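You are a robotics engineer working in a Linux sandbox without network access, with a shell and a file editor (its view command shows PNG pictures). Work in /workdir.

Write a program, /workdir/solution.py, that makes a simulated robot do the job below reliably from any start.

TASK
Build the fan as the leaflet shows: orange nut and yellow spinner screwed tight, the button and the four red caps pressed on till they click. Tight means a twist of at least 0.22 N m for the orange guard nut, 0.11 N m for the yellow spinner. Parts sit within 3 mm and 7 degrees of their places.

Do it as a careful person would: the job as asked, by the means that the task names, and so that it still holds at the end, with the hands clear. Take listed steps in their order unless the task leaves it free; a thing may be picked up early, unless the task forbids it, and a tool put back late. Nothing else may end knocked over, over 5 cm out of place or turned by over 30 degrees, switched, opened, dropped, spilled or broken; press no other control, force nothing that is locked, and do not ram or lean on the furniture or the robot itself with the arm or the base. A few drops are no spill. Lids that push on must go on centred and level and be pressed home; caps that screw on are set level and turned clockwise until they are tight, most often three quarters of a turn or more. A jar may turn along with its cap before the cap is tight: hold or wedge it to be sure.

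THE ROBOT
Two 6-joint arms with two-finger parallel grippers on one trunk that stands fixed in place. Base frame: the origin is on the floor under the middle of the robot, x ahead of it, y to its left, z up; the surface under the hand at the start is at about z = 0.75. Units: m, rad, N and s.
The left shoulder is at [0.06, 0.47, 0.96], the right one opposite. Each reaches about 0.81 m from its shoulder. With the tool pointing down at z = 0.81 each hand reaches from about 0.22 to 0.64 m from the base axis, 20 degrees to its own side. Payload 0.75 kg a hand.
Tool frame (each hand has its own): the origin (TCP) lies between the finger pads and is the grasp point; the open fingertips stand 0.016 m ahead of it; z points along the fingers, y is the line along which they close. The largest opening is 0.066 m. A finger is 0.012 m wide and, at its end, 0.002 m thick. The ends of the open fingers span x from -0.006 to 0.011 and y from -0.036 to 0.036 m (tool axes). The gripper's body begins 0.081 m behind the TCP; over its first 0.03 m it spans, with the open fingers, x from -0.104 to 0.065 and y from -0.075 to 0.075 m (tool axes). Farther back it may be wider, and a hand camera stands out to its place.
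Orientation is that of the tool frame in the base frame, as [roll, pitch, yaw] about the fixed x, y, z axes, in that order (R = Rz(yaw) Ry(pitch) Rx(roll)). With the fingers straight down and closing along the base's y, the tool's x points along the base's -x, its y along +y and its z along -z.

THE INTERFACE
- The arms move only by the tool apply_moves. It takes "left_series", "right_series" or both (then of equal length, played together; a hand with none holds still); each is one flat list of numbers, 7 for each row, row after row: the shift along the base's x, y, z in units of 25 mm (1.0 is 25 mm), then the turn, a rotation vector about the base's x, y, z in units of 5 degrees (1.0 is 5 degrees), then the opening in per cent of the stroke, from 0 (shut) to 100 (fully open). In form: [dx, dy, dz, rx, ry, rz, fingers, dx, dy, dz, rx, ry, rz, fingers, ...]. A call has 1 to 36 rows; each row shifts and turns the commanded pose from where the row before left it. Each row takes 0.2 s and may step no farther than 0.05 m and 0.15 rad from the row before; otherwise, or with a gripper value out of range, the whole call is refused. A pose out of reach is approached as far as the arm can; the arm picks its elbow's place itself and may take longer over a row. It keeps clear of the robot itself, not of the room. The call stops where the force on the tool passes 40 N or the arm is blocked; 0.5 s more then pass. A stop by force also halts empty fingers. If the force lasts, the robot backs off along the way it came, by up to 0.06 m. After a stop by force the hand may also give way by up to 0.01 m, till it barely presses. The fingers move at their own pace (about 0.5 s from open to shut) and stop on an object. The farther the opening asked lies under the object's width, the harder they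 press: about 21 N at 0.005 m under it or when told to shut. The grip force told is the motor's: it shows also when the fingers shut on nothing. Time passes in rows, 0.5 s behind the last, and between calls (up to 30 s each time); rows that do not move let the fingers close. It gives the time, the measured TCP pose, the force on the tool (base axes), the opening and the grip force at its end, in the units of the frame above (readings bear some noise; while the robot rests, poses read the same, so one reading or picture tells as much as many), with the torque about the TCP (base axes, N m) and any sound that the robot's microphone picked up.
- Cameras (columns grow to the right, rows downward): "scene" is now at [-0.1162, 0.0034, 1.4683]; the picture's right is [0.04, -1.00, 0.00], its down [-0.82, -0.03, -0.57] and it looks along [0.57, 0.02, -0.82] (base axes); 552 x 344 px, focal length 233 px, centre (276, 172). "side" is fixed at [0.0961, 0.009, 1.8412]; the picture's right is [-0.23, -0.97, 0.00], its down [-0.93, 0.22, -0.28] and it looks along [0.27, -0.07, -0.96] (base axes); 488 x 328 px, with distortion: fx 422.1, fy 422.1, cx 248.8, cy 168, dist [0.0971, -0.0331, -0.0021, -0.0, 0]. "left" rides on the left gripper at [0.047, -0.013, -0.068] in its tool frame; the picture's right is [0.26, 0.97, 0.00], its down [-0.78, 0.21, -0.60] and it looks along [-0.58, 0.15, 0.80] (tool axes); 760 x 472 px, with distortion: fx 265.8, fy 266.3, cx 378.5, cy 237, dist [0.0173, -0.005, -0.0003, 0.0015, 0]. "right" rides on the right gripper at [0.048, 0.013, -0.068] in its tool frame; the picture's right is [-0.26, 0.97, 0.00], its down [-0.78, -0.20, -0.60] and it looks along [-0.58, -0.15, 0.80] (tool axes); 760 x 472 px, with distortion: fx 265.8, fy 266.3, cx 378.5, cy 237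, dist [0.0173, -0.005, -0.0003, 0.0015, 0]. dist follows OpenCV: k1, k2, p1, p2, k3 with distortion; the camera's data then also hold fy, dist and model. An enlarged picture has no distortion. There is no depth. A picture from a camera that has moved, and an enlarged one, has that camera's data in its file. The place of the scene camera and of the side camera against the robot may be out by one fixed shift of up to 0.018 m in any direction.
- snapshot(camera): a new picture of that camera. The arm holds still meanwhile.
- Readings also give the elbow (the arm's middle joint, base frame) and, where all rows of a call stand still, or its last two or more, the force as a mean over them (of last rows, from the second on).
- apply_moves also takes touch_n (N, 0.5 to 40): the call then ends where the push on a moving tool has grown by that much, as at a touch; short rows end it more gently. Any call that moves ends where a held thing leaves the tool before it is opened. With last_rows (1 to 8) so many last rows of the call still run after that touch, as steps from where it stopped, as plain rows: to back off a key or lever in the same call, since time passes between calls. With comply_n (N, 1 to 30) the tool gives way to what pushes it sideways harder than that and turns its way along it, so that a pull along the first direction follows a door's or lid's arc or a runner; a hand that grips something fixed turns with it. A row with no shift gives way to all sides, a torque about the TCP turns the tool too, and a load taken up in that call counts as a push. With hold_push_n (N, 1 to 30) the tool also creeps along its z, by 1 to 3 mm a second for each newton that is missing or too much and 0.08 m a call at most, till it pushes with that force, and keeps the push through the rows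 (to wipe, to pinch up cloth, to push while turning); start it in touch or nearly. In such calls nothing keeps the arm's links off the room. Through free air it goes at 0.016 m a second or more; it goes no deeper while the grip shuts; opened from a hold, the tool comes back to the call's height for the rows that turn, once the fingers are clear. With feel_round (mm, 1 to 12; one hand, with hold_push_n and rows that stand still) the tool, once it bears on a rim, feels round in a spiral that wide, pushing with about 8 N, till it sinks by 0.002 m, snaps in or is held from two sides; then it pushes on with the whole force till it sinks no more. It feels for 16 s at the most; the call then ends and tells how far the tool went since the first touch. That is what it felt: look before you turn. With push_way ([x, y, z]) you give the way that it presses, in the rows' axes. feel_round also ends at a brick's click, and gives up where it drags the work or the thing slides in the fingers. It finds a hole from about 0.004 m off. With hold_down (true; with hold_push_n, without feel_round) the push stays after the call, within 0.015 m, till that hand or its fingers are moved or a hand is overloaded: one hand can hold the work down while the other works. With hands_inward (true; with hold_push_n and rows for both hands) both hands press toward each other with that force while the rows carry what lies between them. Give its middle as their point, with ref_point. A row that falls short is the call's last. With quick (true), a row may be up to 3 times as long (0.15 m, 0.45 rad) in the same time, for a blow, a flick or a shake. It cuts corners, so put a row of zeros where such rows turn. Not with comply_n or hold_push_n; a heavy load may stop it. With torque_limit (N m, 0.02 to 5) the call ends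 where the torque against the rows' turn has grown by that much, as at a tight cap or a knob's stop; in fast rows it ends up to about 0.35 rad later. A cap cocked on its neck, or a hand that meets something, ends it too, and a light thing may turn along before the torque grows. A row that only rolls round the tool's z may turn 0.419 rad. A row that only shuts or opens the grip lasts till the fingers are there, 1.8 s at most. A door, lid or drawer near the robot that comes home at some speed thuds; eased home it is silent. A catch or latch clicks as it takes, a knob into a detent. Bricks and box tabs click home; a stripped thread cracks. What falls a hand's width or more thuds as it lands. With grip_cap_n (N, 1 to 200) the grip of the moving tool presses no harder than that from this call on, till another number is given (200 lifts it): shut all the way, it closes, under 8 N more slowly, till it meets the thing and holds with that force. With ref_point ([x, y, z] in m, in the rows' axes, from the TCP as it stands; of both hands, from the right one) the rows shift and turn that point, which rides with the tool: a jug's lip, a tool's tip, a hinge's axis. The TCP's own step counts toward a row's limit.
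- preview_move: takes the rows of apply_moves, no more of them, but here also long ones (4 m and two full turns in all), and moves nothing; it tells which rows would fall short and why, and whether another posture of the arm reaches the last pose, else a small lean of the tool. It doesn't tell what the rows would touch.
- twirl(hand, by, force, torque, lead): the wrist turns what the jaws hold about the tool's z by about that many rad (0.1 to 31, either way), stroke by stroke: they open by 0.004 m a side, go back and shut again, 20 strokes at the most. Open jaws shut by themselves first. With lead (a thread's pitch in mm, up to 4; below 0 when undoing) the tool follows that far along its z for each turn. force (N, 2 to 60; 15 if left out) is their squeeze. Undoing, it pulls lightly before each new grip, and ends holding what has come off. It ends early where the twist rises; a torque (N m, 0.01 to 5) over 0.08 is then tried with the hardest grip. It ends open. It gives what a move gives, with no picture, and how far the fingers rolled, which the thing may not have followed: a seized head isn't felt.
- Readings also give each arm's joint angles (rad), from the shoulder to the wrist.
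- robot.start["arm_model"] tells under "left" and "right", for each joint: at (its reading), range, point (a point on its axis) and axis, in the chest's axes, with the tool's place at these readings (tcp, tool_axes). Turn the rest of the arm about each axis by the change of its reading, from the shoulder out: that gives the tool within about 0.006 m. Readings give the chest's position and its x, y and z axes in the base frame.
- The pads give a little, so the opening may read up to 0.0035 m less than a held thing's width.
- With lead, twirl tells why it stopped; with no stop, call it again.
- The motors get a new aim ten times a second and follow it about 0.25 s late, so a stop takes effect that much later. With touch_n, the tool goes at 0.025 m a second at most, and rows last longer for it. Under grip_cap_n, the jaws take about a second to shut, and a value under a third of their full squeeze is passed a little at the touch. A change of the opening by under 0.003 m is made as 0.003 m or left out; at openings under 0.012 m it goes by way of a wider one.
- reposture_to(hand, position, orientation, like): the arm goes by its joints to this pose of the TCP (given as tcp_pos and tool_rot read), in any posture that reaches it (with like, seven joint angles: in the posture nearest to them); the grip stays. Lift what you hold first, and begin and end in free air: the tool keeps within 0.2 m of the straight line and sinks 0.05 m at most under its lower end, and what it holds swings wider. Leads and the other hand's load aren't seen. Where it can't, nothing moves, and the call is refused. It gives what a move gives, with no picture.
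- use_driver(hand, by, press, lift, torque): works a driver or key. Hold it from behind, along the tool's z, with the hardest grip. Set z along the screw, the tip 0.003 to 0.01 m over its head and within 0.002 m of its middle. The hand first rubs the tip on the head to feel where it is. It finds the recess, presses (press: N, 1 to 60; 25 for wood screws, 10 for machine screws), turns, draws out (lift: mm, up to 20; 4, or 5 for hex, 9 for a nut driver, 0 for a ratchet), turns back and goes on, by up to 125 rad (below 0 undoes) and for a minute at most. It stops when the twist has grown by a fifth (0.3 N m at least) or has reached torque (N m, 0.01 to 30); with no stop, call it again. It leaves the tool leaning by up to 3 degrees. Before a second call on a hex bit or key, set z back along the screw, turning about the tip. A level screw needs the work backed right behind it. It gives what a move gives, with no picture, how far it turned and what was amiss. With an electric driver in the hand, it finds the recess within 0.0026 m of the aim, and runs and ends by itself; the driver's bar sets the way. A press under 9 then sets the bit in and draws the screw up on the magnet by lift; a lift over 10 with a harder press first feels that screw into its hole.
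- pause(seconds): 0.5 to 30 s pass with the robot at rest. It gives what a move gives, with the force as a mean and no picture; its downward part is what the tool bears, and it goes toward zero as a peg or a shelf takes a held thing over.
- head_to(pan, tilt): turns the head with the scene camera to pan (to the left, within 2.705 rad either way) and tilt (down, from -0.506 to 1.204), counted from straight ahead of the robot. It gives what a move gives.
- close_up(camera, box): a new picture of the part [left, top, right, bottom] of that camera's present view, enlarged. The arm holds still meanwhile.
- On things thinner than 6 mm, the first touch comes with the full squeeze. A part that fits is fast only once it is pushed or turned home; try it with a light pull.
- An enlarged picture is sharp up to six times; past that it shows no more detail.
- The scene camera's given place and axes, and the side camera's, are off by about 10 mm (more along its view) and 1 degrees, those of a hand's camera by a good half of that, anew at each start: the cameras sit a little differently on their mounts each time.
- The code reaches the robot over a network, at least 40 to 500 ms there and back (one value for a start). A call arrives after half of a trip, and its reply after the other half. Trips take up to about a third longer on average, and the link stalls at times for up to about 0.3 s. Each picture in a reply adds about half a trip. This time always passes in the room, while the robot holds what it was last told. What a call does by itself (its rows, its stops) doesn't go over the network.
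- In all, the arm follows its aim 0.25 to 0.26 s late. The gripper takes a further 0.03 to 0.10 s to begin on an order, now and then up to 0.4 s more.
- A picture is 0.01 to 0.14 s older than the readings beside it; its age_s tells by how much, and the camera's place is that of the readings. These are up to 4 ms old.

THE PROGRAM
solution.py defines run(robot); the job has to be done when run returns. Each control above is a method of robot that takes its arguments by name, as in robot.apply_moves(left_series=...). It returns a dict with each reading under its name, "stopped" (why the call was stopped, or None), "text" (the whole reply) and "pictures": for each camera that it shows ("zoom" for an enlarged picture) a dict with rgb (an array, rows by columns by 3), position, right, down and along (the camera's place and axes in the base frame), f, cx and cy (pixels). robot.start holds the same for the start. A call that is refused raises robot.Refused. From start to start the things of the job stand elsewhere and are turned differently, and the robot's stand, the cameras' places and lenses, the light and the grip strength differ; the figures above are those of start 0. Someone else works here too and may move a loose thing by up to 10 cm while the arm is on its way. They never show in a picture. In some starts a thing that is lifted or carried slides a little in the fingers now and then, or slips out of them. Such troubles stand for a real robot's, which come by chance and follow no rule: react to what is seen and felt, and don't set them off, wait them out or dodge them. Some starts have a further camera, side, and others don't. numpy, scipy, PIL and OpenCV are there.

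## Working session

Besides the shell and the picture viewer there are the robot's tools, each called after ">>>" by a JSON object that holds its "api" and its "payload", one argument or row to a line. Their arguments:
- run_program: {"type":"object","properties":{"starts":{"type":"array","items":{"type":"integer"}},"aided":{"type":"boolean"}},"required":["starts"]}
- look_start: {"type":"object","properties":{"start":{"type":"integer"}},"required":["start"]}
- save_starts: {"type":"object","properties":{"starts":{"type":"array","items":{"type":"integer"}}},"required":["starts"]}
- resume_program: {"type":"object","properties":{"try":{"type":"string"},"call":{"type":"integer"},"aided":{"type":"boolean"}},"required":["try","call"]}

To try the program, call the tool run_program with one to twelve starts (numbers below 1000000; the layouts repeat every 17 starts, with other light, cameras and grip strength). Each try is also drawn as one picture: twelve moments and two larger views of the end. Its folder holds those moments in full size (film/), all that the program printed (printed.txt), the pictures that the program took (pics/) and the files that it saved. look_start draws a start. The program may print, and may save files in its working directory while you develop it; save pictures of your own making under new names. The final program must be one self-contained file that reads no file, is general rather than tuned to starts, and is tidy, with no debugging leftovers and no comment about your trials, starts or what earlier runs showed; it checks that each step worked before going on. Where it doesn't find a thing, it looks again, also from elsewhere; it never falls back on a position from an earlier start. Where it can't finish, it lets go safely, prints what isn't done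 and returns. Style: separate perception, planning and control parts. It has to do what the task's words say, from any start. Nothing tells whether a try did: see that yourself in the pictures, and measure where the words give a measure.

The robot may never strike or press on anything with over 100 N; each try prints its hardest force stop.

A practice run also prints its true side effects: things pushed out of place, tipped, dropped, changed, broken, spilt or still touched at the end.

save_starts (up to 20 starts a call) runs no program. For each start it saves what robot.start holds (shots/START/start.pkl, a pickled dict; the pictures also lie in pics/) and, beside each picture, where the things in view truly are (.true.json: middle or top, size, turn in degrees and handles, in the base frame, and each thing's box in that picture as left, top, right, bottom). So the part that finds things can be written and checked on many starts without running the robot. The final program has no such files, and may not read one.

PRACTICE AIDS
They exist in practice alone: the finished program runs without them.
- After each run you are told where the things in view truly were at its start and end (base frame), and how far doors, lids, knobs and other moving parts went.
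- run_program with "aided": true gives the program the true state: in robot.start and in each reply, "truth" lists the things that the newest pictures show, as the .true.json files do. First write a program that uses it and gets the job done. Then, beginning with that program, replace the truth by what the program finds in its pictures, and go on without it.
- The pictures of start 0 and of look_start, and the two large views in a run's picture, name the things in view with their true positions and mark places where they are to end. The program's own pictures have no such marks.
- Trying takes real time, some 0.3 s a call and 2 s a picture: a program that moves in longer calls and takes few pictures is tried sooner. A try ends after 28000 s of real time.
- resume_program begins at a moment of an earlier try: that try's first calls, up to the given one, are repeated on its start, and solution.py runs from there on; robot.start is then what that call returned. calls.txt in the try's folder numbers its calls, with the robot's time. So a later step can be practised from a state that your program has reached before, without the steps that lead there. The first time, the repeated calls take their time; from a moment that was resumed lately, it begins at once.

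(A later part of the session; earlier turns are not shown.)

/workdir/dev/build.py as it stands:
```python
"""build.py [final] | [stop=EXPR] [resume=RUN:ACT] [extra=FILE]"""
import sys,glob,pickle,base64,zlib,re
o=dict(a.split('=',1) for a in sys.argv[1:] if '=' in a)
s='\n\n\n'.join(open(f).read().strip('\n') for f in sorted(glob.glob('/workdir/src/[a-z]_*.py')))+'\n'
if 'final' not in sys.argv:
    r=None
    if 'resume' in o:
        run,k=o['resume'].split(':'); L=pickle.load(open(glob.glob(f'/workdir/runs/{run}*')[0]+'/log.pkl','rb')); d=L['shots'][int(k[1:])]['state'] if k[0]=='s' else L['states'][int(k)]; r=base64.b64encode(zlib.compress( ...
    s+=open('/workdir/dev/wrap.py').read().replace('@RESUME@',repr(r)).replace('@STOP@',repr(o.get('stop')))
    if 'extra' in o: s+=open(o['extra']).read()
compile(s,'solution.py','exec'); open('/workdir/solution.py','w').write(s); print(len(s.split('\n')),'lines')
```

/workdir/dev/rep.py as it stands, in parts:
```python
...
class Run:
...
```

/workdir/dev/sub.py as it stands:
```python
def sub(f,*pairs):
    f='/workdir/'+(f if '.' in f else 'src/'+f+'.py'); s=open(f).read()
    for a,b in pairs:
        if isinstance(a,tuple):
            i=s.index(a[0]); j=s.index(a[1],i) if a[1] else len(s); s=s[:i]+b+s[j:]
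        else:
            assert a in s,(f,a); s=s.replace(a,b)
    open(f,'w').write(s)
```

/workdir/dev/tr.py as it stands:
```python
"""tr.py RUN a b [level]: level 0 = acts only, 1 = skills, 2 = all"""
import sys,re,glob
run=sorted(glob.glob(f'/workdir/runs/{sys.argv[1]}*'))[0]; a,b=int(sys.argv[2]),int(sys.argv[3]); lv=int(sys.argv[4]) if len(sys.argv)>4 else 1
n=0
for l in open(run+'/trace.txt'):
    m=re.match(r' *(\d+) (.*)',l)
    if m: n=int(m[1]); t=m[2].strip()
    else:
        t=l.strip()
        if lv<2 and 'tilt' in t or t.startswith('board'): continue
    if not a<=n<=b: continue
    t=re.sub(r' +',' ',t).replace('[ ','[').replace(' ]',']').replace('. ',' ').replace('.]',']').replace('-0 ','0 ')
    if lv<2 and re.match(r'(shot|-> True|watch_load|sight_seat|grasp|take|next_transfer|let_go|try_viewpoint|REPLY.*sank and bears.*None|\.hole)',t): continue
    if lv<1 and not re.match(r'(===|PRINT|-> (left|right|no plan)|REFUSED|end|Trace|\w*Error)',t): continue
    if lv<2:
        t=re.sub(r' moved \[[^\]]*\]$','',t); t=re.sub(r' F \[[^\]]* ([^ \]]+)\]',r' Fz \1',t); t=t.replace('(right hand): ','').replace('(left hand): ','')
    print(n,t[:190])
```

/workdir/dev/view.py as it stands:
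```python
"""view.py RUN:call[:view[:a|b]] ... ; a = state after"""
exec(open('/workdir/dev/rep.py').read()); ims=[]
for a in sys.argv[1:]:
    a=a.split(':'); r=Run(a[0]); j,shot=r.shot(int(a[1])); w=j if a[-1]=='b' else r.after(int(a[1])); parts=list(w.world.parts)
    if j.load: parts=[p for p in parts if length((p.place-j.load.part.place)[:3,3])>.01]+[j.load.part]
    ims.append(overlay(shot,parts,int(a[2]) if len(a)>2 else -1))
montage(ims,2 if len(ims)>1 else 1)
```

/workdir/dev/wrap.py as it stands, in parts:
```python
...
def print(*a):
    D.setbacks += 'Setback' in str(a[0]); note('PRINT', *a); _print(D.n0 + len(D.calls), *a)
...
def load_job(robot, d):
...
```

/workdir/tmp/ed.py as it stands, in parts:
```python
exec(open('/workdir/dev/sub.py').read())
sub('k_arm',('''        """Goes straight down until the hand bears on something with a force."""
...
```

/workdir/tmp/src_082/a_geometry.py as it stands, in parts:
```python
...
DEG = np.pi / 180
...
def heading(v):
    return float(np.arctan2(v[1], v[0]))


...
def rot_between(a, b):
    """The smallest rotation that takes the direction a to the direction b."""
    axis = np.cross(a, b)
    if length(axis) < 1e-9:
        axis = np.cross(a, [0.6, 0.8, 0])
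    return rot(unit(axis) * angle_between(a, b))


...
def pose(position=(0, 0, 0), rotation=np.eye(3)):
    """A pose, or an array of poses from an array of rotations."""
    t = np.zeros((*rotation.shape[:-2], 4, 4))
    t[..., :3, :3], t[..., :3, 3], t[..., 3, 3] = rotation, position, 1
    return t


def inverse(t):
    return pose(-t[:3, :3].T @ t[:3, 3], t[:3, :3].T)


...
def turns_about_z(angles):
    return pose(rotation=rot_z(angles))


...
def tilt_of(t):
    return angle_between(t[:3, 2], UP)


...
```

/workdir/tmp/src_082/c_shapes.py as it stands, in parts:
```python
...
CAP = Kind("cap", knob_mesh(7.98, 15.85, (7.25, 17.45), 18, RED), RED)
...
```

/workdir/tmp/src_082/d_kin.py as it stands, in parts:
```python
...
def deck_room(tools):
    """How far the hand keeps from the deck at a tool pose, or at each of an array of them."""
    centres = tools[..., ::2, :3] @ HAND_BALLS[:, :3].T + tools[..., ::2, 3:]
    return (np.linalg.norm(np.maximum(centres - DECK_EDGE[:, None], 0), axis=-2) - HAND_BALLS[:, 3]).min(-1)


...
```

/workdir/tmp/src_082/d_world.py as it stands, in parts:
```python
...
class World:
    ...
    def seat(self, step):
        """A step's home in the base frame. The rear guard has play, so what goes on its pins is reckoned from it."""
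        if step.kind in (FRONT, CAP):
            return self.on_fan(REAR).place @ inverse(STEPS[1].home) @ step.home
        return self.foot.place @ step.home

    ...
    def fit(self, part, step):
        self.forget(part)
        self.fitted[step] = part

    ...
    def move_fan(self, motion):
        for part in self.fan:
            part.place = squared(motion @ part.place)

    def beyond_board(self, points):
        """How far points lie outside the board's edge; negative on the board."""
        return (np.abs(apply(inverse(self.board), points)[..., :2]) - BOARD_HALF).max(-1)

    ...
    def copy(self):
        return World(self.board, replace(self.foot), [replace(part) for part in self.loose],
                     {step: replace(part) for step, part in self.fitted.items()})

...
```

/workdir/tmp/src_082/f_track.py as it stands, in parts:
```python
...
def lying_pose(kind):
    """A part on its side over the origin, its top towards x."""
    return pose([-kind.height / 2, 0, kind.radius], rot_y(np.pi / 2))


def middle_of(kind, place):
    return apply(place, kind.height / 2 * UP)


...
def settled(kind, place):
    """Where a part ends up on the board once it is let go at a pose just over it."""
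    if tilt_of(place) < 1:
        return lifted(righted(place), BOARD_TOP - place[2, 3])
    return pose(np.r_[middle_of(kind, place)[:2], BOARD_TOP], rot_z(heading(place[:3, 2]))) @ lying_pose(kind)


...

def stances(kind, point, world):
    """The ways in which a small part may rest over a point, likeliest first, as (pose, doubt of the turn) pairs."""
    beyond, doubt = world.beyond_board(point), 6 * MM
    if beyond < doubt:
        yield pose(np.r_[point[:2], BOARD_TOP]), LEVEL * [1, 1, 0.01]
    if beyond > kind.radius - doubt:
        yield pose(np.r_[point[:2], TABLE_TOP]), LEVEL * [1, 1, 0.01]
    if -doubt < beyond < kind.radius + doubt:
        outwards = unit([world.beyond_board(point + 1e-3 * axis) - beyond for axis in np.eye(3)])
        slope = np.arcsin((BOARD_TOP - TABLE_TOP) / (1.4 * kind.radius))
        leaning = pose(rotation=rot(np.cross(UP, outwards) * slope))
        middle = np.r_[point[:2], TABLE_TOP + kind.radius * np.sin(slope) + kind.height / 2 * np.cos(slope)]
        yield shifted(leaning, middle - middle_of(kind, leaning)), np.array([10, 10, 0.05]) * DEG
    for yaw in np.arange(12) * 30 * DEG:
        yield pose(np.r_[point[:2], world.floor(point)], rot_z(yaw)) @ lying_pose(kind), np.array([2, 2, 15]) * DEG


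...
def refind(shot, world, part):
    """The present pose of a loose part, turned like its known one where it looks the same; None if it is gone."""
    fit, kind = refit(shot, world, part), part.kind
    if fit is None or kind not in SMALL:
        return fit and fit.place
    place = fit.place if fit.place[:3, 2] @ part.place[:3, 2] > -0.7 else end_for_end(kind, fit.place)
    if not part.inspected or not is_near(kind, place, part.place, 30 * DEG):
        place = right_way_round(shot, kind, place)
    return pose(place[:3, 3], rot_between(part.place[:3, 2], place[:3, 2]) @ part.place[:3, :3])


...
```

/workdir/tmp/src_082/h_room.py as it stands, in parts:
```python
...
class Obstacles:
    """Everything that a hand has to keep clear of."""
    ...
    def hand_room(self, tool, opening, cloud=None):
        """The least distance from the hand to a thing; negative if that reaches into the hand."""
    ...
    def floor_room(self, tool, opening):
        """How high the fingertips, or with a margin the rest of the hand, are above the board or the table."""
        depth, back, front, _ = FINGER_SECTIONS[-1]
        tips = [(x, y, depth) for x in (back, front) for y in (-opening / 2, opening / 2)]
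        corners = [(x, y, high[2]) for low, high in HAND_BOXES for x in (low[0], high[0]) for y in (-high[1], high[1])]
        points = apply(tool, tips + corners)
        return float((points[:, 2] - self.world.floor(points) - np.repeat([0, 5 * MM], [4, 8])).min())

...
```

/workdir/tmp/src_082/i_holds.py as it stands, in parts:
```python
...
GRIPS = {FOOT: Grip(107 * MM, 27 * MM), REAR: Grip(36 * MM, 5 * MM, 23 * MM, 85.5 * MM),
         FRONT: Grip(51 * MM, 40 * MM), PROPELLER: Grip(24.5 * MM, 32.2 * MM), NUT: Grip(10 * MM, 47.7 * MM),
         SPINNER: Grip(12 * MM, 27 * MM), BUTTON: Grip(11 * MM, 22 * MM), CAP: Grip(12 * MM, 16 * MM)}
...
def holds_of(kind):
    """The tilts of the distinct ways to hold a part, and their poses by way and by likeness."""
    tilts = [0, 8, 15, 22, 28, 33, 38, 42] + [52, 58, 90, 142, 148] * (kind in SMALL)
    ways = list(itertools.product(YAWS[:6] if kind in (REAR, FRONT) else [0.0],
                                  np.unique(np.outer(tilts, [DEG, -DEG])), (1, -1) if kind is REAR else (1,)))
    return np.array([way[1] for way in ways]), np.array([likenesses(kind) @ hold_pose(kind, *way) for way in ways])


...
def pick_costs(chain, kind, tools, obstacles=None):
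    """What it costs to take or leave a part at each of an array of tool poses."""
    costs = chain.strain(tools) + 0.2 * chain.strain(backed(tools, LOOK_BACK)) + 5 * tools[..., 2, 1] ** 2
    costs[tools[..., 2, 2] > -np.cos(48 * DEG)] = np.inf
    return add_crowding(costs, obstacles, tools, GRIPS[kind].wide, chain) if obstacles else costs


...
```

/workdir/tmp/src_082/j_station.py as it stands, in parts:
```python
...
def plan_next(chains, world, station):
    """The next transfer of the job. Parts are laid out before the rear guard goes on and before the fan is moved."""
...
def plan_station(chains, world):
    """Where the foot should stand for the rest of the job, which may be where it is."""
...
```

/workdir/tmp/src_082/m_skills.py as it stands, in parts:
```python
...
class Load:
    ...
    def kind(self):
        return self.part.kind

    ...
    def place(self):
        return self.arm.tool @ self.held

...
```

```bash
cd /workdir; python dev/tr.py 083_start119 0 730 0 | cut -c1-170 | grep -v "=== act" ; grep -n "cap \[27\|cap \[28\|cap \[26" runs/083_start119/trace.txt | cut -c1-170 | head -30
```

```text
70 -> right button [458.6 -193.7 757.3] tilt 0.0 yaw 0.0 err [3.6 5.3 -0.2] tilt 0 tilt -8 cost 0.2 step 0 (154s)
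107 -> right foot [554.1 -13 756.8] tilt 0.2 yaw -158.0 err [3.8 4.8 -0.3] tilt 0 tilt 33 cost 1.6 to [358 -25.3 757] (4s)
141 -> left rear guard [496.7 316.4 757.5] tilt 0.2 yaw 1.0 err [-3.4 6.3 -0.1] tilt 0 yaw -90.0 tilt 0 cost 0.0 step 1 (5s)
187 -> right nut [574.1 -183.1 756.7] tilt 0.7 yaw 0.0 err [4.2 6.9 -0.3] tilt 0 tilt 8 cost 0.1 step 2
305 -> left propeller [368.9 169.2 756.7] tilt 0.2 yaw -1.0 err [-1.2 4.1 -0.3] tilt 0 tilt 15 cost 0.3 step 3 (83s)
344 -> right spinner [293.3 -164.5 757.3] tilt 0.0 yaw -0.0 err [2.3 3.5 -0.2] tilt 0 tilt 33 cost 2.3 step 4
472 -> right front guard [477.6 -373.3 757.8] tilt 0.2 yaw 73.6 err [6.5 5.7 0.8] tilt 0 yaw -17.0 tilt 8 cost 0.9 step 5
510 -> right cap [394 -229.7 757.2] tilt 0.0 yaw 0.0 err [4 4.3 0.2] tilt 0 tilt 0 cost 0.0 step 6
546 -> right cap [318.8 -286.7 757.2] tilt 0.1 yaw -0.0 err [4.8 3.3 0.2] tilt 0 tilt -8 cost 0.1 step 7
581 -> right cap [316.8 -367.7 757.3] tilt 0.1 yaw 0.0 err [5.8 3.3 0.3] tilt 0 tilt -15 cost 1.4 step 8
599 PRINT Setback: the fan is not where it was.
625 -> right cap [486 -122.1 758.1] tilt 0.3 yaw 166.4 err [3.9 4.9 1.1] tilt 0 tilt -15 cost 2.2 to [508.1 -163.9 757]
659 -> right cap [507.3 -163.3 757.8] tilt 0.9 yaw 165.5 err [4.2 6.8 0.8] tilt 0 tilt 15 cost 1.6 step 8
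699 PRINT Setback: no way is found to fit the cap.
704 PRINT Setback: no way is found to fit the cap.
708 PRINT Setback: no way is found to fit the cap.
712 PRINT Setback: no way is found to fit the cap.
716 PRINT Setback: no way is found to fit the cap.
720 PRINT Setback: no way is found to fit the cap.
724 PRINT Setback: no way is found to fit the cap.
724 end cpu 312 wall 1666
534: 527       . 0.99/191 cap [268.1 -57.  939.7] tilt 1.1 yaw 27.4 err [ 2.2  4.  -2.3] tilt 1 moved [ 0.4  0.1 -1.   0.2  1.2  0.7]
543: 535         . 0.98/200 cap [266.9 -56.1 917.5] tilt 1.4 yaw 31.1 err [ 3.1  3.8 -3.5] tilt 2 moved [ 0.2  0.  -0.4 -0.1  0.6 -0.5]
556: 546   . 0.93/268 cap [266.9 -56.5 895.9] tilt 0.8 yaw -162.3 err [ 0.9  3.7 -1.1] tilt 1 moved [ 0.  -0.2  0.9 -1.7 -1.   1.7]
663:      cap [267.  -57.9 895.2] tilt 2.4 yaw -161.8 err [ 0.7  2.4 -1.8] tilt 1
760:      cap [267.2 -58.  894.6] tilt 2.4 yaw -161.6 err [ 0.9  2.2 -2.4] tilt 1
784:      cap [267.2 -58.  895. ] tilt 2.3 yaw -161.6 err [ 0.9  2.3 -2. ] tilt 1
808:      cap [267.  -58.  894.8] tilt 2.4 yaw -161.6 err [ 0.7  2.3 -2.2] tilt 1
832:      cap [267.2 -58.  895. ] tilt 2.2 yaw -161.6 err [ 0.9  2.3 -2. ] tilt 1
856:      cap [266.9 -57.9 895.3] tilt 2.3 yaw -161.7 err [ 0.6  2.4 -1.7] tilt 1
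880:      cap [267.3 -58.  895. ] tilt 2.2 yaw -161.6 err [ 1.1  2.2 -2. ] tilt 1
```

```bash
cd /workdir && python dev/tr.py 083_start119 58 72 2 | cut -c1-170 | grep -i "cap\|act\|plan\|board\|->" ; python dev/tr.py 083_start119 695 704 2 | cut -c1-170 | grep -v " shot"; for r in runs/0{63,65,68,69,72,73,81,83}_start*; do n=${r##*start}; [ $((n%17)) = 0 ] && echo $r && python dev/tr.py $(basename $r) 0 2000 0 | grep "\-> .* cap" | cut -c1-150; done
```

```text
58 -> None [2.8 6.6 -9.8] [0.6 -0.4 0.1 -0.3 0 -0.3 2.8 -1.6 1] scene [-1.9 -3.4 11.9 -0.1 -0.2 0.3] (3s)
58 === act 0 cpu 8 wall 81
63 .s 0.89/66 cap [269.9 -145 758.2] tilt 92.1 yaw 177.8 err [3.9 2.3 -0.1] tilt 90
63 .s 1.00/68 cap [394 -229.7 757.2] tilt 0.0 yaw 0.0 err [4 4.3 0.2] tilt 0
63 .s 0.95/39 cap [316.8 -367.7 757.3] tilt 0.1 yaw 0.0 err [5.8 3.3 0.3] tilt 0
63 .s 1.00/40 cap [318.8 -286.7 757.2] tilt 0.1 yaw -0.0 err [4.8 3.3 0.2] tilt 0
63 ->
63 cap [269.9 -145 758.2] tilt 92.1 yaw 177.8 err [3.9 2.3 -0.1] tilt 90
63 cap [394 -229.7 757.2] tilt 0.0 yaw 0.0 err [4 4.3 0.2] tilt 0
63 cap [316.8 -367.7 757.3] tilt 0.1 yaw 0.0 err [5.8 3.3 0.3] tilt 0
63 cap [318.8 -286.7 757.2] tilt 0.1 yaw -0.0 err [4.8 3.3 0.2] tilt 0
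66 .s 0.67/146 cap [287.8 -147.3 756.2] tilt 86.6 yaw 65.7 err [3.8 1.4 -1.2] tilt 90
66  0.69/147 cap [270.6 -146.3 756.6] tilt 91.5 yaw 175.7 err [4.6 1 -1.7] tilt 90 moved [0.7 -1.3 -1.6 0 -0.5 -0]
70 .s 0.86/222 cap [287 -145.9 757.6] tilt 89.9 yaw 107.2 err [3 2.6 -0.4] tilt 90
70  0.91/222 cap [287.3 -145.9 757] tilt 89.2 yaw 86.3 err [3.3 2.5 -0.8] tilt 90 moved [-0.5 1.4 0.8 -0.1 -2.5 1.7]
70 === act 1 cpu 12 wall 103
70 plan_station
70 -> [358 -25.3 757] (154s)
70 -> right button [458.6 -193.7 757.3] tilt 0.0 yaw 0.0 err [3.6 5.3 -0.2] tilt 0 tilt -8 cost 0.2 step 0 (154s)
697 === act 25 cpu 281 wall 1600
697 height_on_seat cap
699  0.61/213 group [362.5 -28.9 851] tilt 0.3 yaw 152.0 moved [-0.8 0.3 -1 0 -0.3 0.1]
699  0.98/197 cap [457.1 0 897.3] tilt 1.4 yaw 18.6 err [1.2 6.2 -1.7] tilt 1 moved [0.2 0.1 -1.8 -1.3 0.9 1.8]
699 -> -0.0002
699 === act 26 cpu 281 wall 1602
699 next_transfer
699 plan_station
699 -> [362.9 -28.8 756.1]
699 PRINT Setback: no way is found to fit the cap.
699 recover
699 === act 27 cpu 284 wall 1606
699 survey
704  0.92/69 cap [287 -142.9 756.7] tilt 88.5 yaw 85.6 err [3 2.6 -1.1] tilt 90 moved [-0.3 3 -0.4 0.1 0.6 -0.2]
704  0.45/363 group [362.3 -29.2 852.2] tilt 0.7 yaw 151.8 moved [-0.1 -0.3 0.2 0 -0.7 -0.2]
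704  0.46/366 group [362.6 -29.1 852] tilt 0.9 yaw 151.8 moved [0.3 0.1 -0.2 0.1 -0.2 1]
704 ->
704 foot [364.1 -28.9 757] tilt 0.9 yaw 151.8 err [1.1 2.8 -0.4] tilt 1
704 button [274.9 18.3 779] tilt 1.3 yaw 154.0 err [0.1 3.3 1.5] tilt 1
704 rear guard [362.6 -29.1 852] tilt 0.9 yaw 151.8 err [1.2 3.9 0.4] tilt 1 yaw -119.0
704 nut [362.2 -28.3 853.4] tilt 1.2 yaw 150.6 err [1 4.7 -1.6] tilt 1
704 propeller [361.8 -29.1 874.1] tilt 0.9 yaw 57.0 err [0.6 2.9 0] tilt 1
704 spinner [361.3 -28.9 902.8] tilt 3.5 yaw 155.4 err [1 2.5 0.2] tilt 1
704 front guard [361.9 -27.5 893.3] tilt 1.9 yaw 151.4 err [0 5.7 -0.7] tilt 1 yaw -29.0
704 cap [267.2 -58 894.6] tilt 2.4 yaw -161.6 err [0.9 2.2 -2.4] tilt 1
704 cap [390.4 -123.9 902.9] tilt 2.4 yaw -72.4 err [2.1 4.4 3.9] tilt 1
704 cap [456.9 -0.4 899.3] tilt 1.2 yaw 18.5 err [0.9 5.8 0.3] tilt 1
704 cap [287.3 -145.9 757] tilt 89.2 yaw 86.3 err [3.3 -0.5 -0.8] tilt 90
704 next_transfer
704 plan_station
704 -> [364.1 -28.9 757]
704 PRINT Setback: no way is found to fit the cap.
704 recover
704 === act 28 cpu 288 wall 1616
704 survey
runs/063_start34
136 -> right cap [290.5 -146.1 758.4] tilt 88.9 yaw 86.4 err [6.5 -9.5 0.6] tilt 90 tilt 90 cost 18.6 to [417.2 -175.5 765]
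145 -> right cap [289.1 -135.7 758.2] tilt 91.1 yaw 86.1 err [5.2 0.8 0.1] tilt 90 tilt -90 cost 19.6 to [318.6 -213.6 765]
178 -> right cap [316.9 -214.5 765] tilt 89.3 yaw -45.3 err [4.2 2.1 0.1] tilt 90 tilt -58 cost 8.0 to [325 -240 759.7] (4s)
631 -> right cap [324.4 -240.1 758.5] tilt 0.5 yaw -148.9 err [4.3 3.9 1.5] tilt 0 tilt 0 cost 0.2 step 6
670 -> right cap [316.8 -367.8 757.3] tilt 0.1 yaw 0.0 err [5.8 3.2 0.3] tilt 0 tilt -15 cost 0.7 step 7
713 -> right cap [318.8 -286.8 757.1] tilt 0.1 yaw -0.0 err [4.8 3.2 0.1] tilt 0 tilt -8 cost 0.5 step 8
749 -> right cap [394.1 -229.7 757.2] tilt 0.1 yaw -0.0 err [4.1 4.3 0.2] tilt 0 tilt -8 cost 0.4 step 9
runs/068_start51
103 -> right cap [278.8 -145.1 750.2] tilt 0.2 yaw -0.0 err [3.8 2.9 1.2] tilt 90 tilt -8 cost 0.3 to [465 -220 757]
141 -> right cap [294.7 -143.6 760.2] tilt 93.5 yaw 126.3 err [10.8 -4.8 1.6] tilt 90 tilt -90 cost 19.3 to [316.3 -197.7 765]
147 -> right cap [290.7 -138.2 758.2] tilt 91.8 yaw 105.3 err [6.8 1.5 -0.1] tilt 90 tilt -90 cost 19.3 to [316.3 -197.7 765]
183 -> right cap [315.1 -197.4 764.8] tilt 89.1 yaw -15.1 err [4.8 3.3 -0.1] tilt 90 tilt -58 cost 7.2 to [325 -220 759.7] (4s)
675 -> right cap [394.4 -229.8 757.3] tilt 0.1 yaw 0.0 err [4.4 4.2 0.3] tilt 0 tilt 0 cost 0.0 step 6
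711 -> right cap [319.1 -286.9 757.2] tilt 0.2 yaw -0.0 err [5.1 3.1 0.2] tilt 0 tilt -8 cost 0.1 step 7
747 -> right cap [317.2 -368 757.2] tilt 0.1 yaw 0.0 err [6.2 2.9 0.2] tilt 0 tilt -15 cost 1.3 step 8
786 -> right cap [324.5 -220.1 757.7] tilt 0.6 yaw -135.7 err [4.4 3.9 0.7] tilt 0 tilt -15 cost 1.1 step 9
runs/069_start68
136 -> right cap [286.8 -145.4 758.4] tilt 98.2 yaw -173.3 err [5 -0.6 -0.9] tilt 90 tilt -90 cost 20.1 to [530 -231 765]
139 -> right cap [285.1 -144 757.8] tilt 89.9 yaw -86.4 err [3.1 2.6 -0.2] tilt 90 tilt -90 cost 19.7 to [530 -231 765]
638 -> right cap [318.6 -286.7 757.2] tilt 0.1 yaw -0.0 err [4.6 3.3 0.2] tilt 0 tilt -8 cost 0.1 step 6
676 -> right cap [316.6 -367.6 757.2] tilt 0.1 yaw -0.0 err [5.6 3.4 0.2] tilt 0 tilt -8 cost 0.3 step 7
714 -> right cap [393.9 -229.7 757.2] tilt 0.2 yaw -0.0 err [3.9 4.3 0.2] tilt 0 tilt -15 cost 1.5 step 8
756 -> right cap [531.1 -229.1 766] tilt 89.1 yaw -90.2 err [4.1 5.9 1.1] tilt 90 tilt 58 cost 5.9 to [525 -230 759.7]
789 -> right cap [523.7 -229.5 759] tilt 0.1 yaw 121.1 err [4.7 5.5 2] tilt 0 tilt 0 cost 0.1 step 9
runs/073_start85
107 -> right cap [288.3 -145.4 757.4] tilt 88.8 yaw 86.4 err [4.3 3.1 -0.4] tilt 90 tilt 90 cost 20.5 to [462.2 -215.5 765]
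173 -> right cap [297 -142.6 756.6] tilt 90.6 yaw -34.9 err [7 5.2 -1.5] tilt 90 tilt 90 cost 18.6 to [361 -280 765]
603 -> right cap [319.7 -286.9 757.1] tilt 0.1 yaw -0.0 err [5.7 3.1 0.1] tilt 0 tilt -8 cost 0.1 step 6
643 -> right cap [317.9 -368 757.1] tilt 0.1 yaw 0.0 err [6.9 2 0.1] tilt 0 tilt -8 cost 0.2 step 7
689 -> right cap [395 -229.7 757.2] tilt 0.1 yaw -0.0 err [5 3.3 0.2] tilt 0 tilt -15 cost 2.1 step 8
729 -> right cap [362.7 -279.3 766.5] tilt 90.3 yaw 179.9 err [4.7 3.7 1.4] tilt 90 tilt 58 cost 5.7 to [390 -280 759.7]
765 -> right cap [389.1 -279.7 758.6] tilt 0.2 yaw 165.5 err [6.1 5.4 1.6] tilt 0 tilt 0 cost 0.1 step 9
runs/081_start102
138 -> right cap [291 -145.6 758.6] tilt 88.5 yaw 86.4 err [6 -12.1 0.8] tilt 90 tilt 90 cost 18.6 to [362.2 -284.5 765]
144 -> right cap [288 -130.8 756.9] tilt 90.0 yaw 86.8 err [3 2.7 -1.1] tilt 90 tilt -90 cost 19.4 to [323.6 -193.6 765]
177 -> right cap [323.2 -193.1 764.8] tilt 88.9 yaw -45.1 err [4.6 2.6 -0] tilt 90 tilt 58 cost 6.3 to [330 -220 759.7] (4s)
653 -> right cap [319.5 -286.5 757.2] tilt 0.1 yaw -0.0 err [5.5 3.5 0.2] tilt 0 tilt -8 cost 0.1 step 6
689 -> right cap [328.2 -221.5 757.5] tilt 0.1 yaw -179.0 err [6.2 2.5 0.5] tilt 0 tilt 0 cost 0.1 step 7
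725 -> right cap [317.7 -367.5 757.2] tilt 0.1 yaw 0.0 err [6.7 3.5 0.2] tilt 0 tilt -15 cost 1.5 step 8
759 -> right cap [394.9 -229.3 757.2] tilt 0.1 yaw -0.0 err [4.9 3.7 0.2] tilt 0 tilt -15 cost 0.5 step 9
runs/083_start119
510 -> right cap [394 -229.7 757.2] tilt 0.0 yaw 0.0 err [4 4.3 0.2] tilt 0 tilt 0 cost 0.0 step 6
546 -> right cap [318.8 -286.7 757.2] tilt 0.1 yaw -0.0 err [4.8 3.3 0.2] tilt 0 tilt -8 cost 0.1 step 7
581 -> right cap [316.8 -367.7 757.3] tilt 0.1 yaw 0.0 err [5.8 3.3 0.3] tilt 0 tilt -15 cost 1.4 step 8
625 -> right cap [486 -122.1 758.1] tilt 0.3 yaw 166.4 err [3.9 4.9 1.1] tilt 0 tilt -15 cost 2.2 to [508.1 -163.9 757]
659 -> right cap [507.3 -163.3 757.8] tilt 0.9 yaw 165.5 err [4.2 6.8 0.8] tilt 0 tilt 15 cost 1.6 step 8
```

```bash
cd /workdir && cat > tmp/t119.py <<'E'
exec(open('/workdir/dev/rep.py').read())
def go(name,act):
    r=Run(name); j=load_job(Rb,r.L['states'][act]); w=j.world
    cap=[p for p in w.loose if p.kind is CAP and tilt_of(p.place)>1][0]
    print(name,act,'board',w.board[:3,3]*1e3,heading(w.board[:3,0])/DEG,'cap middle',middle_of(CAP,cap.place)*1e3,'axis',cap.place[:3,2],'beyond',w.beyond_board(middle_of(CAP,cap.place))*1e3)
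    tilts,holds=holds_of(CAP); tools=cap.place@holds; ob=Obstacles(w)
    for side,ch in j.chains.items():
        base=pick_costs(ch,CAP,tools); full=pick_costs(ch,CAP,tools,ob)
        down=tools[...,2,2]<-np.cos(48*DEG)
        for k in range(len(tilts)):
            if not down[k].any(): continue
            rows=[]
            for m in np.flatnonzero(down[k]&(np.abs(tools[k,:,2,1])<.3)):
                t=tools[k,m]
                rows.append('[s%.1f deck%.0f fl%.1f h%.0f]'%(base[k,m],deck_room(t)*1e3,ob.floor_room(t,GRIPS[CAP].wide)*1e3,ob.hand_room(t,GRIPS[CAP].wide)*1e3))
            if side=='right': print(' ',side,round(tilts[k]/DEG),'best %.1f'%full[k].min(),' '.join(rows))
go('083_start119',1); go('083_start119',28); go('081_start102',3)
E
python tmp/t119.py
```

```text
083_start119 1 board [445.  20. 757.] 0.0 cap middle [ 278.329 -145.461  757.179] axis [-0.998  0.053  0.015] beyond 11.670571720472395
  right -90 best inf [s0.5 deck37 fl0.0 h-6] [s0.1 deck38 fl0.4 h-4]
  right -58 best inf [sinf deck-3 fl-0.1 h-1] [sinf deck-3 fl0.3 h-1]
  right -52 best inf [sinf deck-7 fl-0.2 h-1] [sinf deck-7 fl0.2 h-0]
  right -42 best inf [sinf deck-12 fl-8.5 h0] [sinf deck-11 fl-7.5 h0]
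  right 42 best inf [sinf deck-57 fl-22.7 h0] [sinf deck-57 fl-20.7 h1]
  right 52 best inf [sinf deck-57 fl-0.6 h-0] [sinf deck-57 fl-0.2 h1]
  right 58 best inf [sinf deck-57 fl-0.5 h-0] [sinf deck-57 fl-0.1 h1]
  right 90 best inf [sinf deck12 fl0.0 h-4] [sinf deck13 fl0.4 h-3]
083_start119 28 board [445.  15. 757.] 1.0 cap middle [ 278.329 -145.461  757.179] axis [-0.998  0.053  0.015] beyond 14.445620030556134
  right -90 best inf [s0.5 deck37 fl0.0 h-24] [s0.1 deck38 fl0.4 h-37]
  right -58 best inf [sinf deck-3 fl-0.1 h-4] [sinf deck-3 fl0.3 h-22]
  right -52 best inf [sinf deck-7 fl-0.2 h3] [sinf deck-7 fl0.2 h-16]
  right -42 best inf [sinf deck-12 fl-8.5 h7] [sinf deck-11 fl-7.5 h-12]
  right 42 best inf [sinf deck-57 fl-22.7 h7] [sinf deck-57 fl-20.7 h7]
  right 52 best inf [sinf deck-57 fl-0.6 h7] [sinf deck-57 fl-0.2 h6]
  right 58 best inf [sinf deck-57 fl-0.5 h7] [sinf deck-57 fl-0.1 h-7]
  right 90 best inf [sinf deck12 fl0.0 h-17] [sinf deck13 fl0.4 h-37]
081_start102 3 board [450.  20. 757.] 0.0 cap middle [ 282.029 -145.092  758.825] axis [-0.998  0.061  0.027] beyond 12.971215358757588
  right -90 best inf [s0.1 deck43 fl2.8 h-5] [s0.2 deck43 fl0.9 h-4]
  right -58 best inf [sinf deck1 fl2.8 h-2] [sinf deck2 fl0.8 h-2]
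  right -52 best inf [sinf deck-3 fl2.7 h-1] [sinf deck-3 fl0.8 h-1]
  right -42 best inf [sinf deck-8 fl-2.6 h-1] [sinf deck-7 fl-7.7 h-1]
  right 42 best inf [sinf deck-57 fl-13.3 h-1] [sinf deck-57 fl-23.3 h-0]
  right 52 best inf [sinf deck-57 fl2.3 h-1] [sinf deck-57 fl0.4 h-1]
  right 58 best inf [sinf deck-56 fl2.4 h-1] [sinf deck-57 fl0.5 h-1]
  right 90 best inf [s0.7 deck18 fl2.8 h-5] [s0.8 deck18 fl0.9 h-4]
```

```bash
cd /workdir && python dev/view.py 083_start119:70 083_start119:66
```

```text
(no output)
```

View /workdir/tmp/m.png

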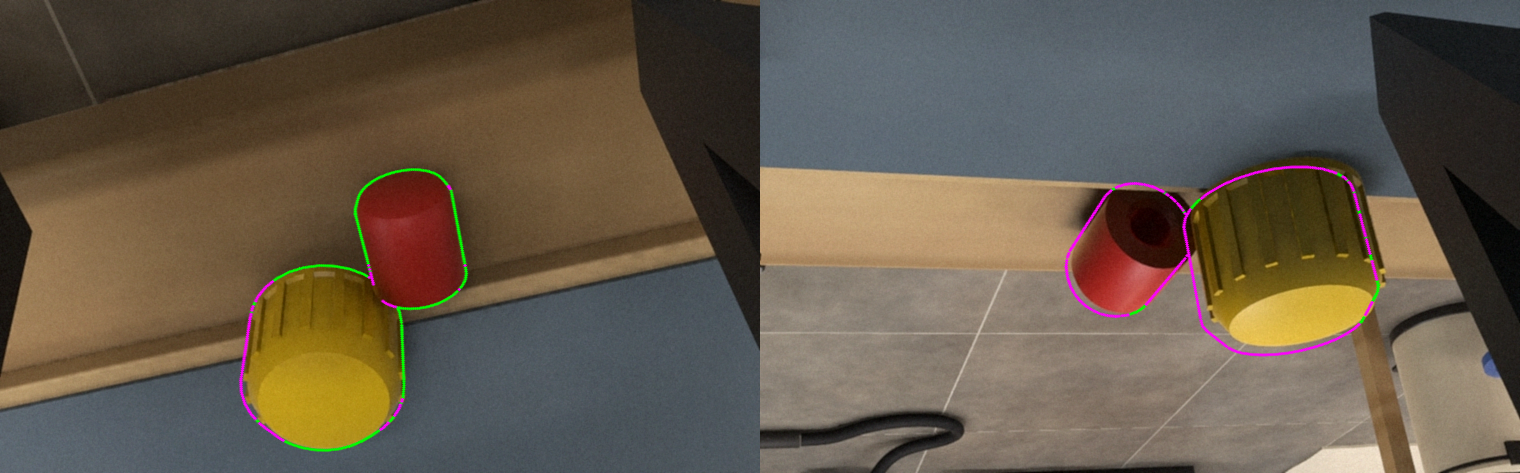

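```bash
cd /workdir && python - <<'E'
exec(open('/workdir/dev/sub.py').read())
sub('f_track',
("""def stances(kind, point, world):
""","""def unrolled(place):
    \"\"\"A round part's pose. If it lies on its side, it is rolled so that its x points down.\"\"\"
    return place @ turns_about_z(heading(-place[2])) if abs(place[2, 2]) < 0.5 else place


def stances(kind, point, world):
"""),
("""    return pose(place[:3, 3], rot_between(part.place[:3, 2], place[:3, 2]) @ part.place[:3, :3])
""","""    return unrolled(pose(place[:3, 3], rot_between(part.place[:3, 2], place[:3, 2]) @ part.place[:3, :3]))
"""))
E
cat > tmp/t119b.py <<'E'
exec(open('/workdir/tmp/t119.py').read().split('def go')[0])
r=Run('083_start119'); j=load_job(Rb,r.L['states'][1]); w=j.world
cap=[p for p in w.loose if p.kind is CAP and tilt_of(p.place)>1][0]
print(cap.place[:3,0]); cap.place=unrolled(cap.place); print(cap.place[:3,0], lying_pose(CAP)[:3,0])
t=time.time(); st=plan_station(j.chains,w); print(st[:3,3],time.time()-t)
w=w.copy()
while w.steps_left:
    plan=plan_next(j.chains,w,st)
    if not plan.part: print('STUCK'); break
    print(plan.side,plan.part.kind.name,round(plan.cost,1),'seat' if plan.step else plan.spot[:3,3])
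    if plan.step: plan.part.place=w.seat(plan.step); w.fit(plan.part,plan.step)
    elif plan.part in w.fan: w.move_fan(plan.spot@inverse(plan.part.place))
    else: plan.part.place=settled(plan.part.kind,plan.spot)
E
python tmp/t119b.py
```

```text
[0.051 0.783 0.62 ]
[-0.015  0.001 -1.   ] [ 0.  0. -1.]
[ 0.372 -0.04   0.757] 173.0564694404602
right button 0.2 seat
right spinner 0.2 [ 0.465 -0.2    0.757]
right cap 19.3 [ 0.319 -0.194  0.765]
right cap 6.3 [ 0.325 -0.22   0.76 ]
right foot 1.7 [ 0.372 -0.04   0.757]
left rear guard 0.0 seat
right nut 0.1 seat
left propeller 0.5 seat
right spinner 0.0 seat
right front guard 0.9 seat
right cap 0.0 seat
right cap 0.4 seat
right cap 2.2 seat
right cap 0.5 seat
```

```bash
cd /workdir && python dev/tr.py 083_start121 590 700 1 | cut -c1-170 | grep -v "^[0-9]*  0\.[0-9]*/[0-9]* cap" | head -90
```

```text
590  0.97/299 spinner [393.7 -47.9 923.7] tilt 1.8 yaw -18.3 err [-5.6 1 1.2] tilt 2
590 -> held [5.8 -0.1 19.9] [-20.5 0 -53.5] o 25.9
590 ->
590  0.97/408 rear guard [395.8 -47.8 852.6] tilt 1.0 yaw -157.8 err [-5.7 0.1 1] tilt 1 yaw 112.0
597 creep left -2.4 miss [1.6 -0.6 2.4] turn [-0.5 0.4 0.2] Fz 2.2
598 push 4.0 0.4 {'feel_round': 4.0} moved [-2.8 4.5 -3.7 -1.5 -1.5 -0.3] Fz 6.3 ['[-0.0031, 0.0046, 0.0007]']
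601  0.94/329 spinner [391.6 -42.5 909.7] tilt 3.6 yaw -18.6 err [-5.1 0.7 0.2] tilt 3
601 -> held [5 0.1 20.1] [-20 -0.2 -53.7] o 25.9
601 ->
601  0.91/349 rear guard [393.7 -43.4 854] tilt 2.4 yaw -155.8 err [-5.4 0 0.4] tilt 3 yaw 114.0
605 === act 18 cpu 170 wall 1434
605 height_on_seat spinner
607  0.76/394 rear guard [397.9 -41.3 851.6] tilt 0.9 yaw -152.5 err [-5.4 0.4 0] tilt 1 yaw 117.0
607  0.90/332 spinner [397.3 -41.6 907.7] tilt 1.7 yaw -151.7 err [-6 1.2 0.2] tilt 1
607 -> 0.0060
607 screw_on spinner
607 centre_over right spinner
611  0.97/336 rear guard [399.3 -42.4 851.7] tilt 0.7 yaw -152.5 err [-4 -0.6 0.1] tilt 1 yaw 117.0
623 creep left -1.1 miss [0 2 1.1] turn [-0.1 0.4 0.1] Fz -2.5
624 -> [397.7 -43.5 923.7]
626 shut 30.7
626 PRINT Setback: the fingers shut to 31 mm on the spinner.
626 recover
630 === act 19 cpu 171 wall 1451
630 survey
635  0.53/267 front guard [567.9 -183.6 757.3] tilt 0.2 yaw 72.3 err [-5 -0.6 0.3] tilt 0 yaw 72.0
635  1.00/41 cap [348.6 -255.4 750.3] tilt 0.1 yaw 0.0 err [-5.4 -0.4 0.3] tilt 0
635  1.00/40 cap [422.9 -237.7 757.2] tilt 0.1 yaw -0.0 err [-5.1 -0.8 0.2] tilt 0
635  1.00/39 cap [449.3 -196.5 757.5] tilt 0.1 yaw -1.2 err [-5.8 -0.5 0.5] tilt 0
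635  1.00/67 cap [550.3 305 757.9] tilt 0.2 yaw 46.6 err [-5.7 0 0.9] tilt 0
635  0.83/680 rear guard [398.1 -42.3 852.3] tilt 0.8 yaw -152.6 err [-5.3 -0.4 0.7] tilt 1 yaw 117.0
635 ->
635 height_on_seat spinner
638  0.89/412 rear guard [399.2 -42.8 851.6] tilt 0.8 yaw -152.7 err [-4.1 -1 -0] tilt 1 yaw 117.0
638  0.81/314 spinner [398.4 -43.4 907.2] tilt 2.2 yaw -151.2 err [-3.2 -0.4 -0.4] tilt 1
638 -> 0.0056
638 screw_on spinner
638 centre_over right spinner
641  0.99/354 rear guard [399.3 -42.5 851.7] tilt 0.7 yaw -152.6 err [-4 -0.7 0] tilt 1 yaw 117.0
645 creep left -0.3 miss [-0.6 0.4 0.3] turn [0.5 0 -0.1] Fz 3.4
646 -> [397.7 -43.6 923.6]
648 shut 25.9
651 centre_over right spinner [397.7 -43.6 923.6]
654  0.99/334 rear guard [402.1 -46.6 851.6] tilt 0.5 yaw -154.7 err [-4.1 -0.8 -0] tilt 1 yaw 115.0
654  0.99/336 rear guard [402.1 -46.6 851.6] tilt 0.6 yaw -154.8 err [-4.2 -0.8 0] tilt 1 yaw 115.0
658 creep left 0.1 miss [0.2 1 -0.1] turn [-0.6 0 0.2] Fz 0.2
659 -> [398.8 -45.1 923.6]
661 shut 30.1
661 PRINT Setback: the fingers shut to 30 mm on the spinner.
661 recover
665 === act 20 cpu 172 wall 1479
665 survey
670  0.48/248 front guard [568 -183.7 757.3] tilt 0.2 yaw 72.2 err [-5 -0.6 0.3] tilt 0 yaw 72.0
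670  1.00/41 cap [348.6 -255.4 750.2] tilt 0.2 yaw 0.1 err [-5.4 -0.4 0.2] tilt 0
670  1.00/40 cap [422.9 -237.8 757.2] tilt 0.1 yaw -0.0 err [-5.1 -0.8 0.2] tilt 0
670  1.00/39 cap [449.3 -196.4 757.5] tilt 0.1 yaw -1.2 err [-5.7 -0.4 0.5] tilt 0
670  1.00/67 cap [550.3 305.1 757.9] tilt 0.3 yaw 46.6 err [-5.7 0 0.9] tilt 0
670  0.82/671 rear guard [400.7 -46.4 852.6] tilt 0.8 yaw -154.9 err [-5.7 -0.5 1] tilt 1 yaw 115.0
670 ->
670 height_on_seat spinner
673  0.86/382 rear guard [401.9 -46.5 851.6] tilt 0.8 yaw -154.9 err [-4.4 -0.8 0] tilt 1 yaw 115.0
673  0.80/316 spinner [400.9 -47 905.8] tilt 1.0 yaw -153.3 err [-4 -0.9 -1.7] tilt 1
673 -> 0.0042
673 screw_on spinner
673 centre_over right spinner
676  0.93/330 rear guard [401.8 -46.6 851.4] tilt 0.7 yaw -154.9 err [-4.4 -0.8 -0.2] tilt 1 yaw 115.0
688 creep left -0.5 miss [0.3 -1.3 0.5] turn [-0.7 0.9 -0.3] Fz 2.5
689 -> [400.3 -47.6 923.4]
691 shut 24.3
696 shut 25.9
```

```bash
cd /workdir && python dev/lint.py; diff -r src tmp/src_082 | head -80; ls runs 2>/dev/null | tail -5; ls
```

```text
unused def run
diff -r src/f_track.py tmp/src_082/f_track.py
38,42d37
< def unrolled(place):
<     """A round part's pose. If it lies on its side, it is rolled so that its x points down."""
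<     return place @ turns_about_z(heading(-place[2])) if abs(place[2, 2]) < 0.5 else place
< 
< 
128c123
<     return unrolled(pose(place[:3, 3], rot_between(part.place[:3, 2], place[:3, 2]) @ part.place[:3, :3]))
---
>     return pose(place[:3, 3], rot_between(part.place[:3, 2], place[:3, 2]) @ part.place[:3, :3])
083_start126
083_start127
083_start128
083_start129
083_start130
dev
pics
runs
shots
solution.py
src
start0
tmp
```

```bash
cd /workdir && python dev/build.py final && wc -l solution.py && python -c "import ast;ast.parse(open('solution.py').read())" && grep -n "open(\|np.load\|pickle\|truth" solution.py | head; rm -rf tmp/src_084; cp -r src tmp/src_084; cp solution.py tmp/solution_084.py; diff solution.py tmp/solution_082.py
```

```text
3042 lines
3041 solution.py
1035,1039d1034
< def unrolled(place):
<     """A round part's pose. If it lies on its side, it is rolled so that its x points down."""
<     return place @ turns_about_z(heading(-place[2])) if abs(place[2, 2]) < 0.5 else place
< 
< 
1125c1120
<     return unrolled(pose(place[:3, 3], rot_between(part.place[:3, 2], place[:3, 2]) @ part.place[:3, :3]))
---
>     return pose(place[:3, 3], rot_between(part.place[:3, 2], place[:3, 2]) @ part.place[:3, :3])
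```

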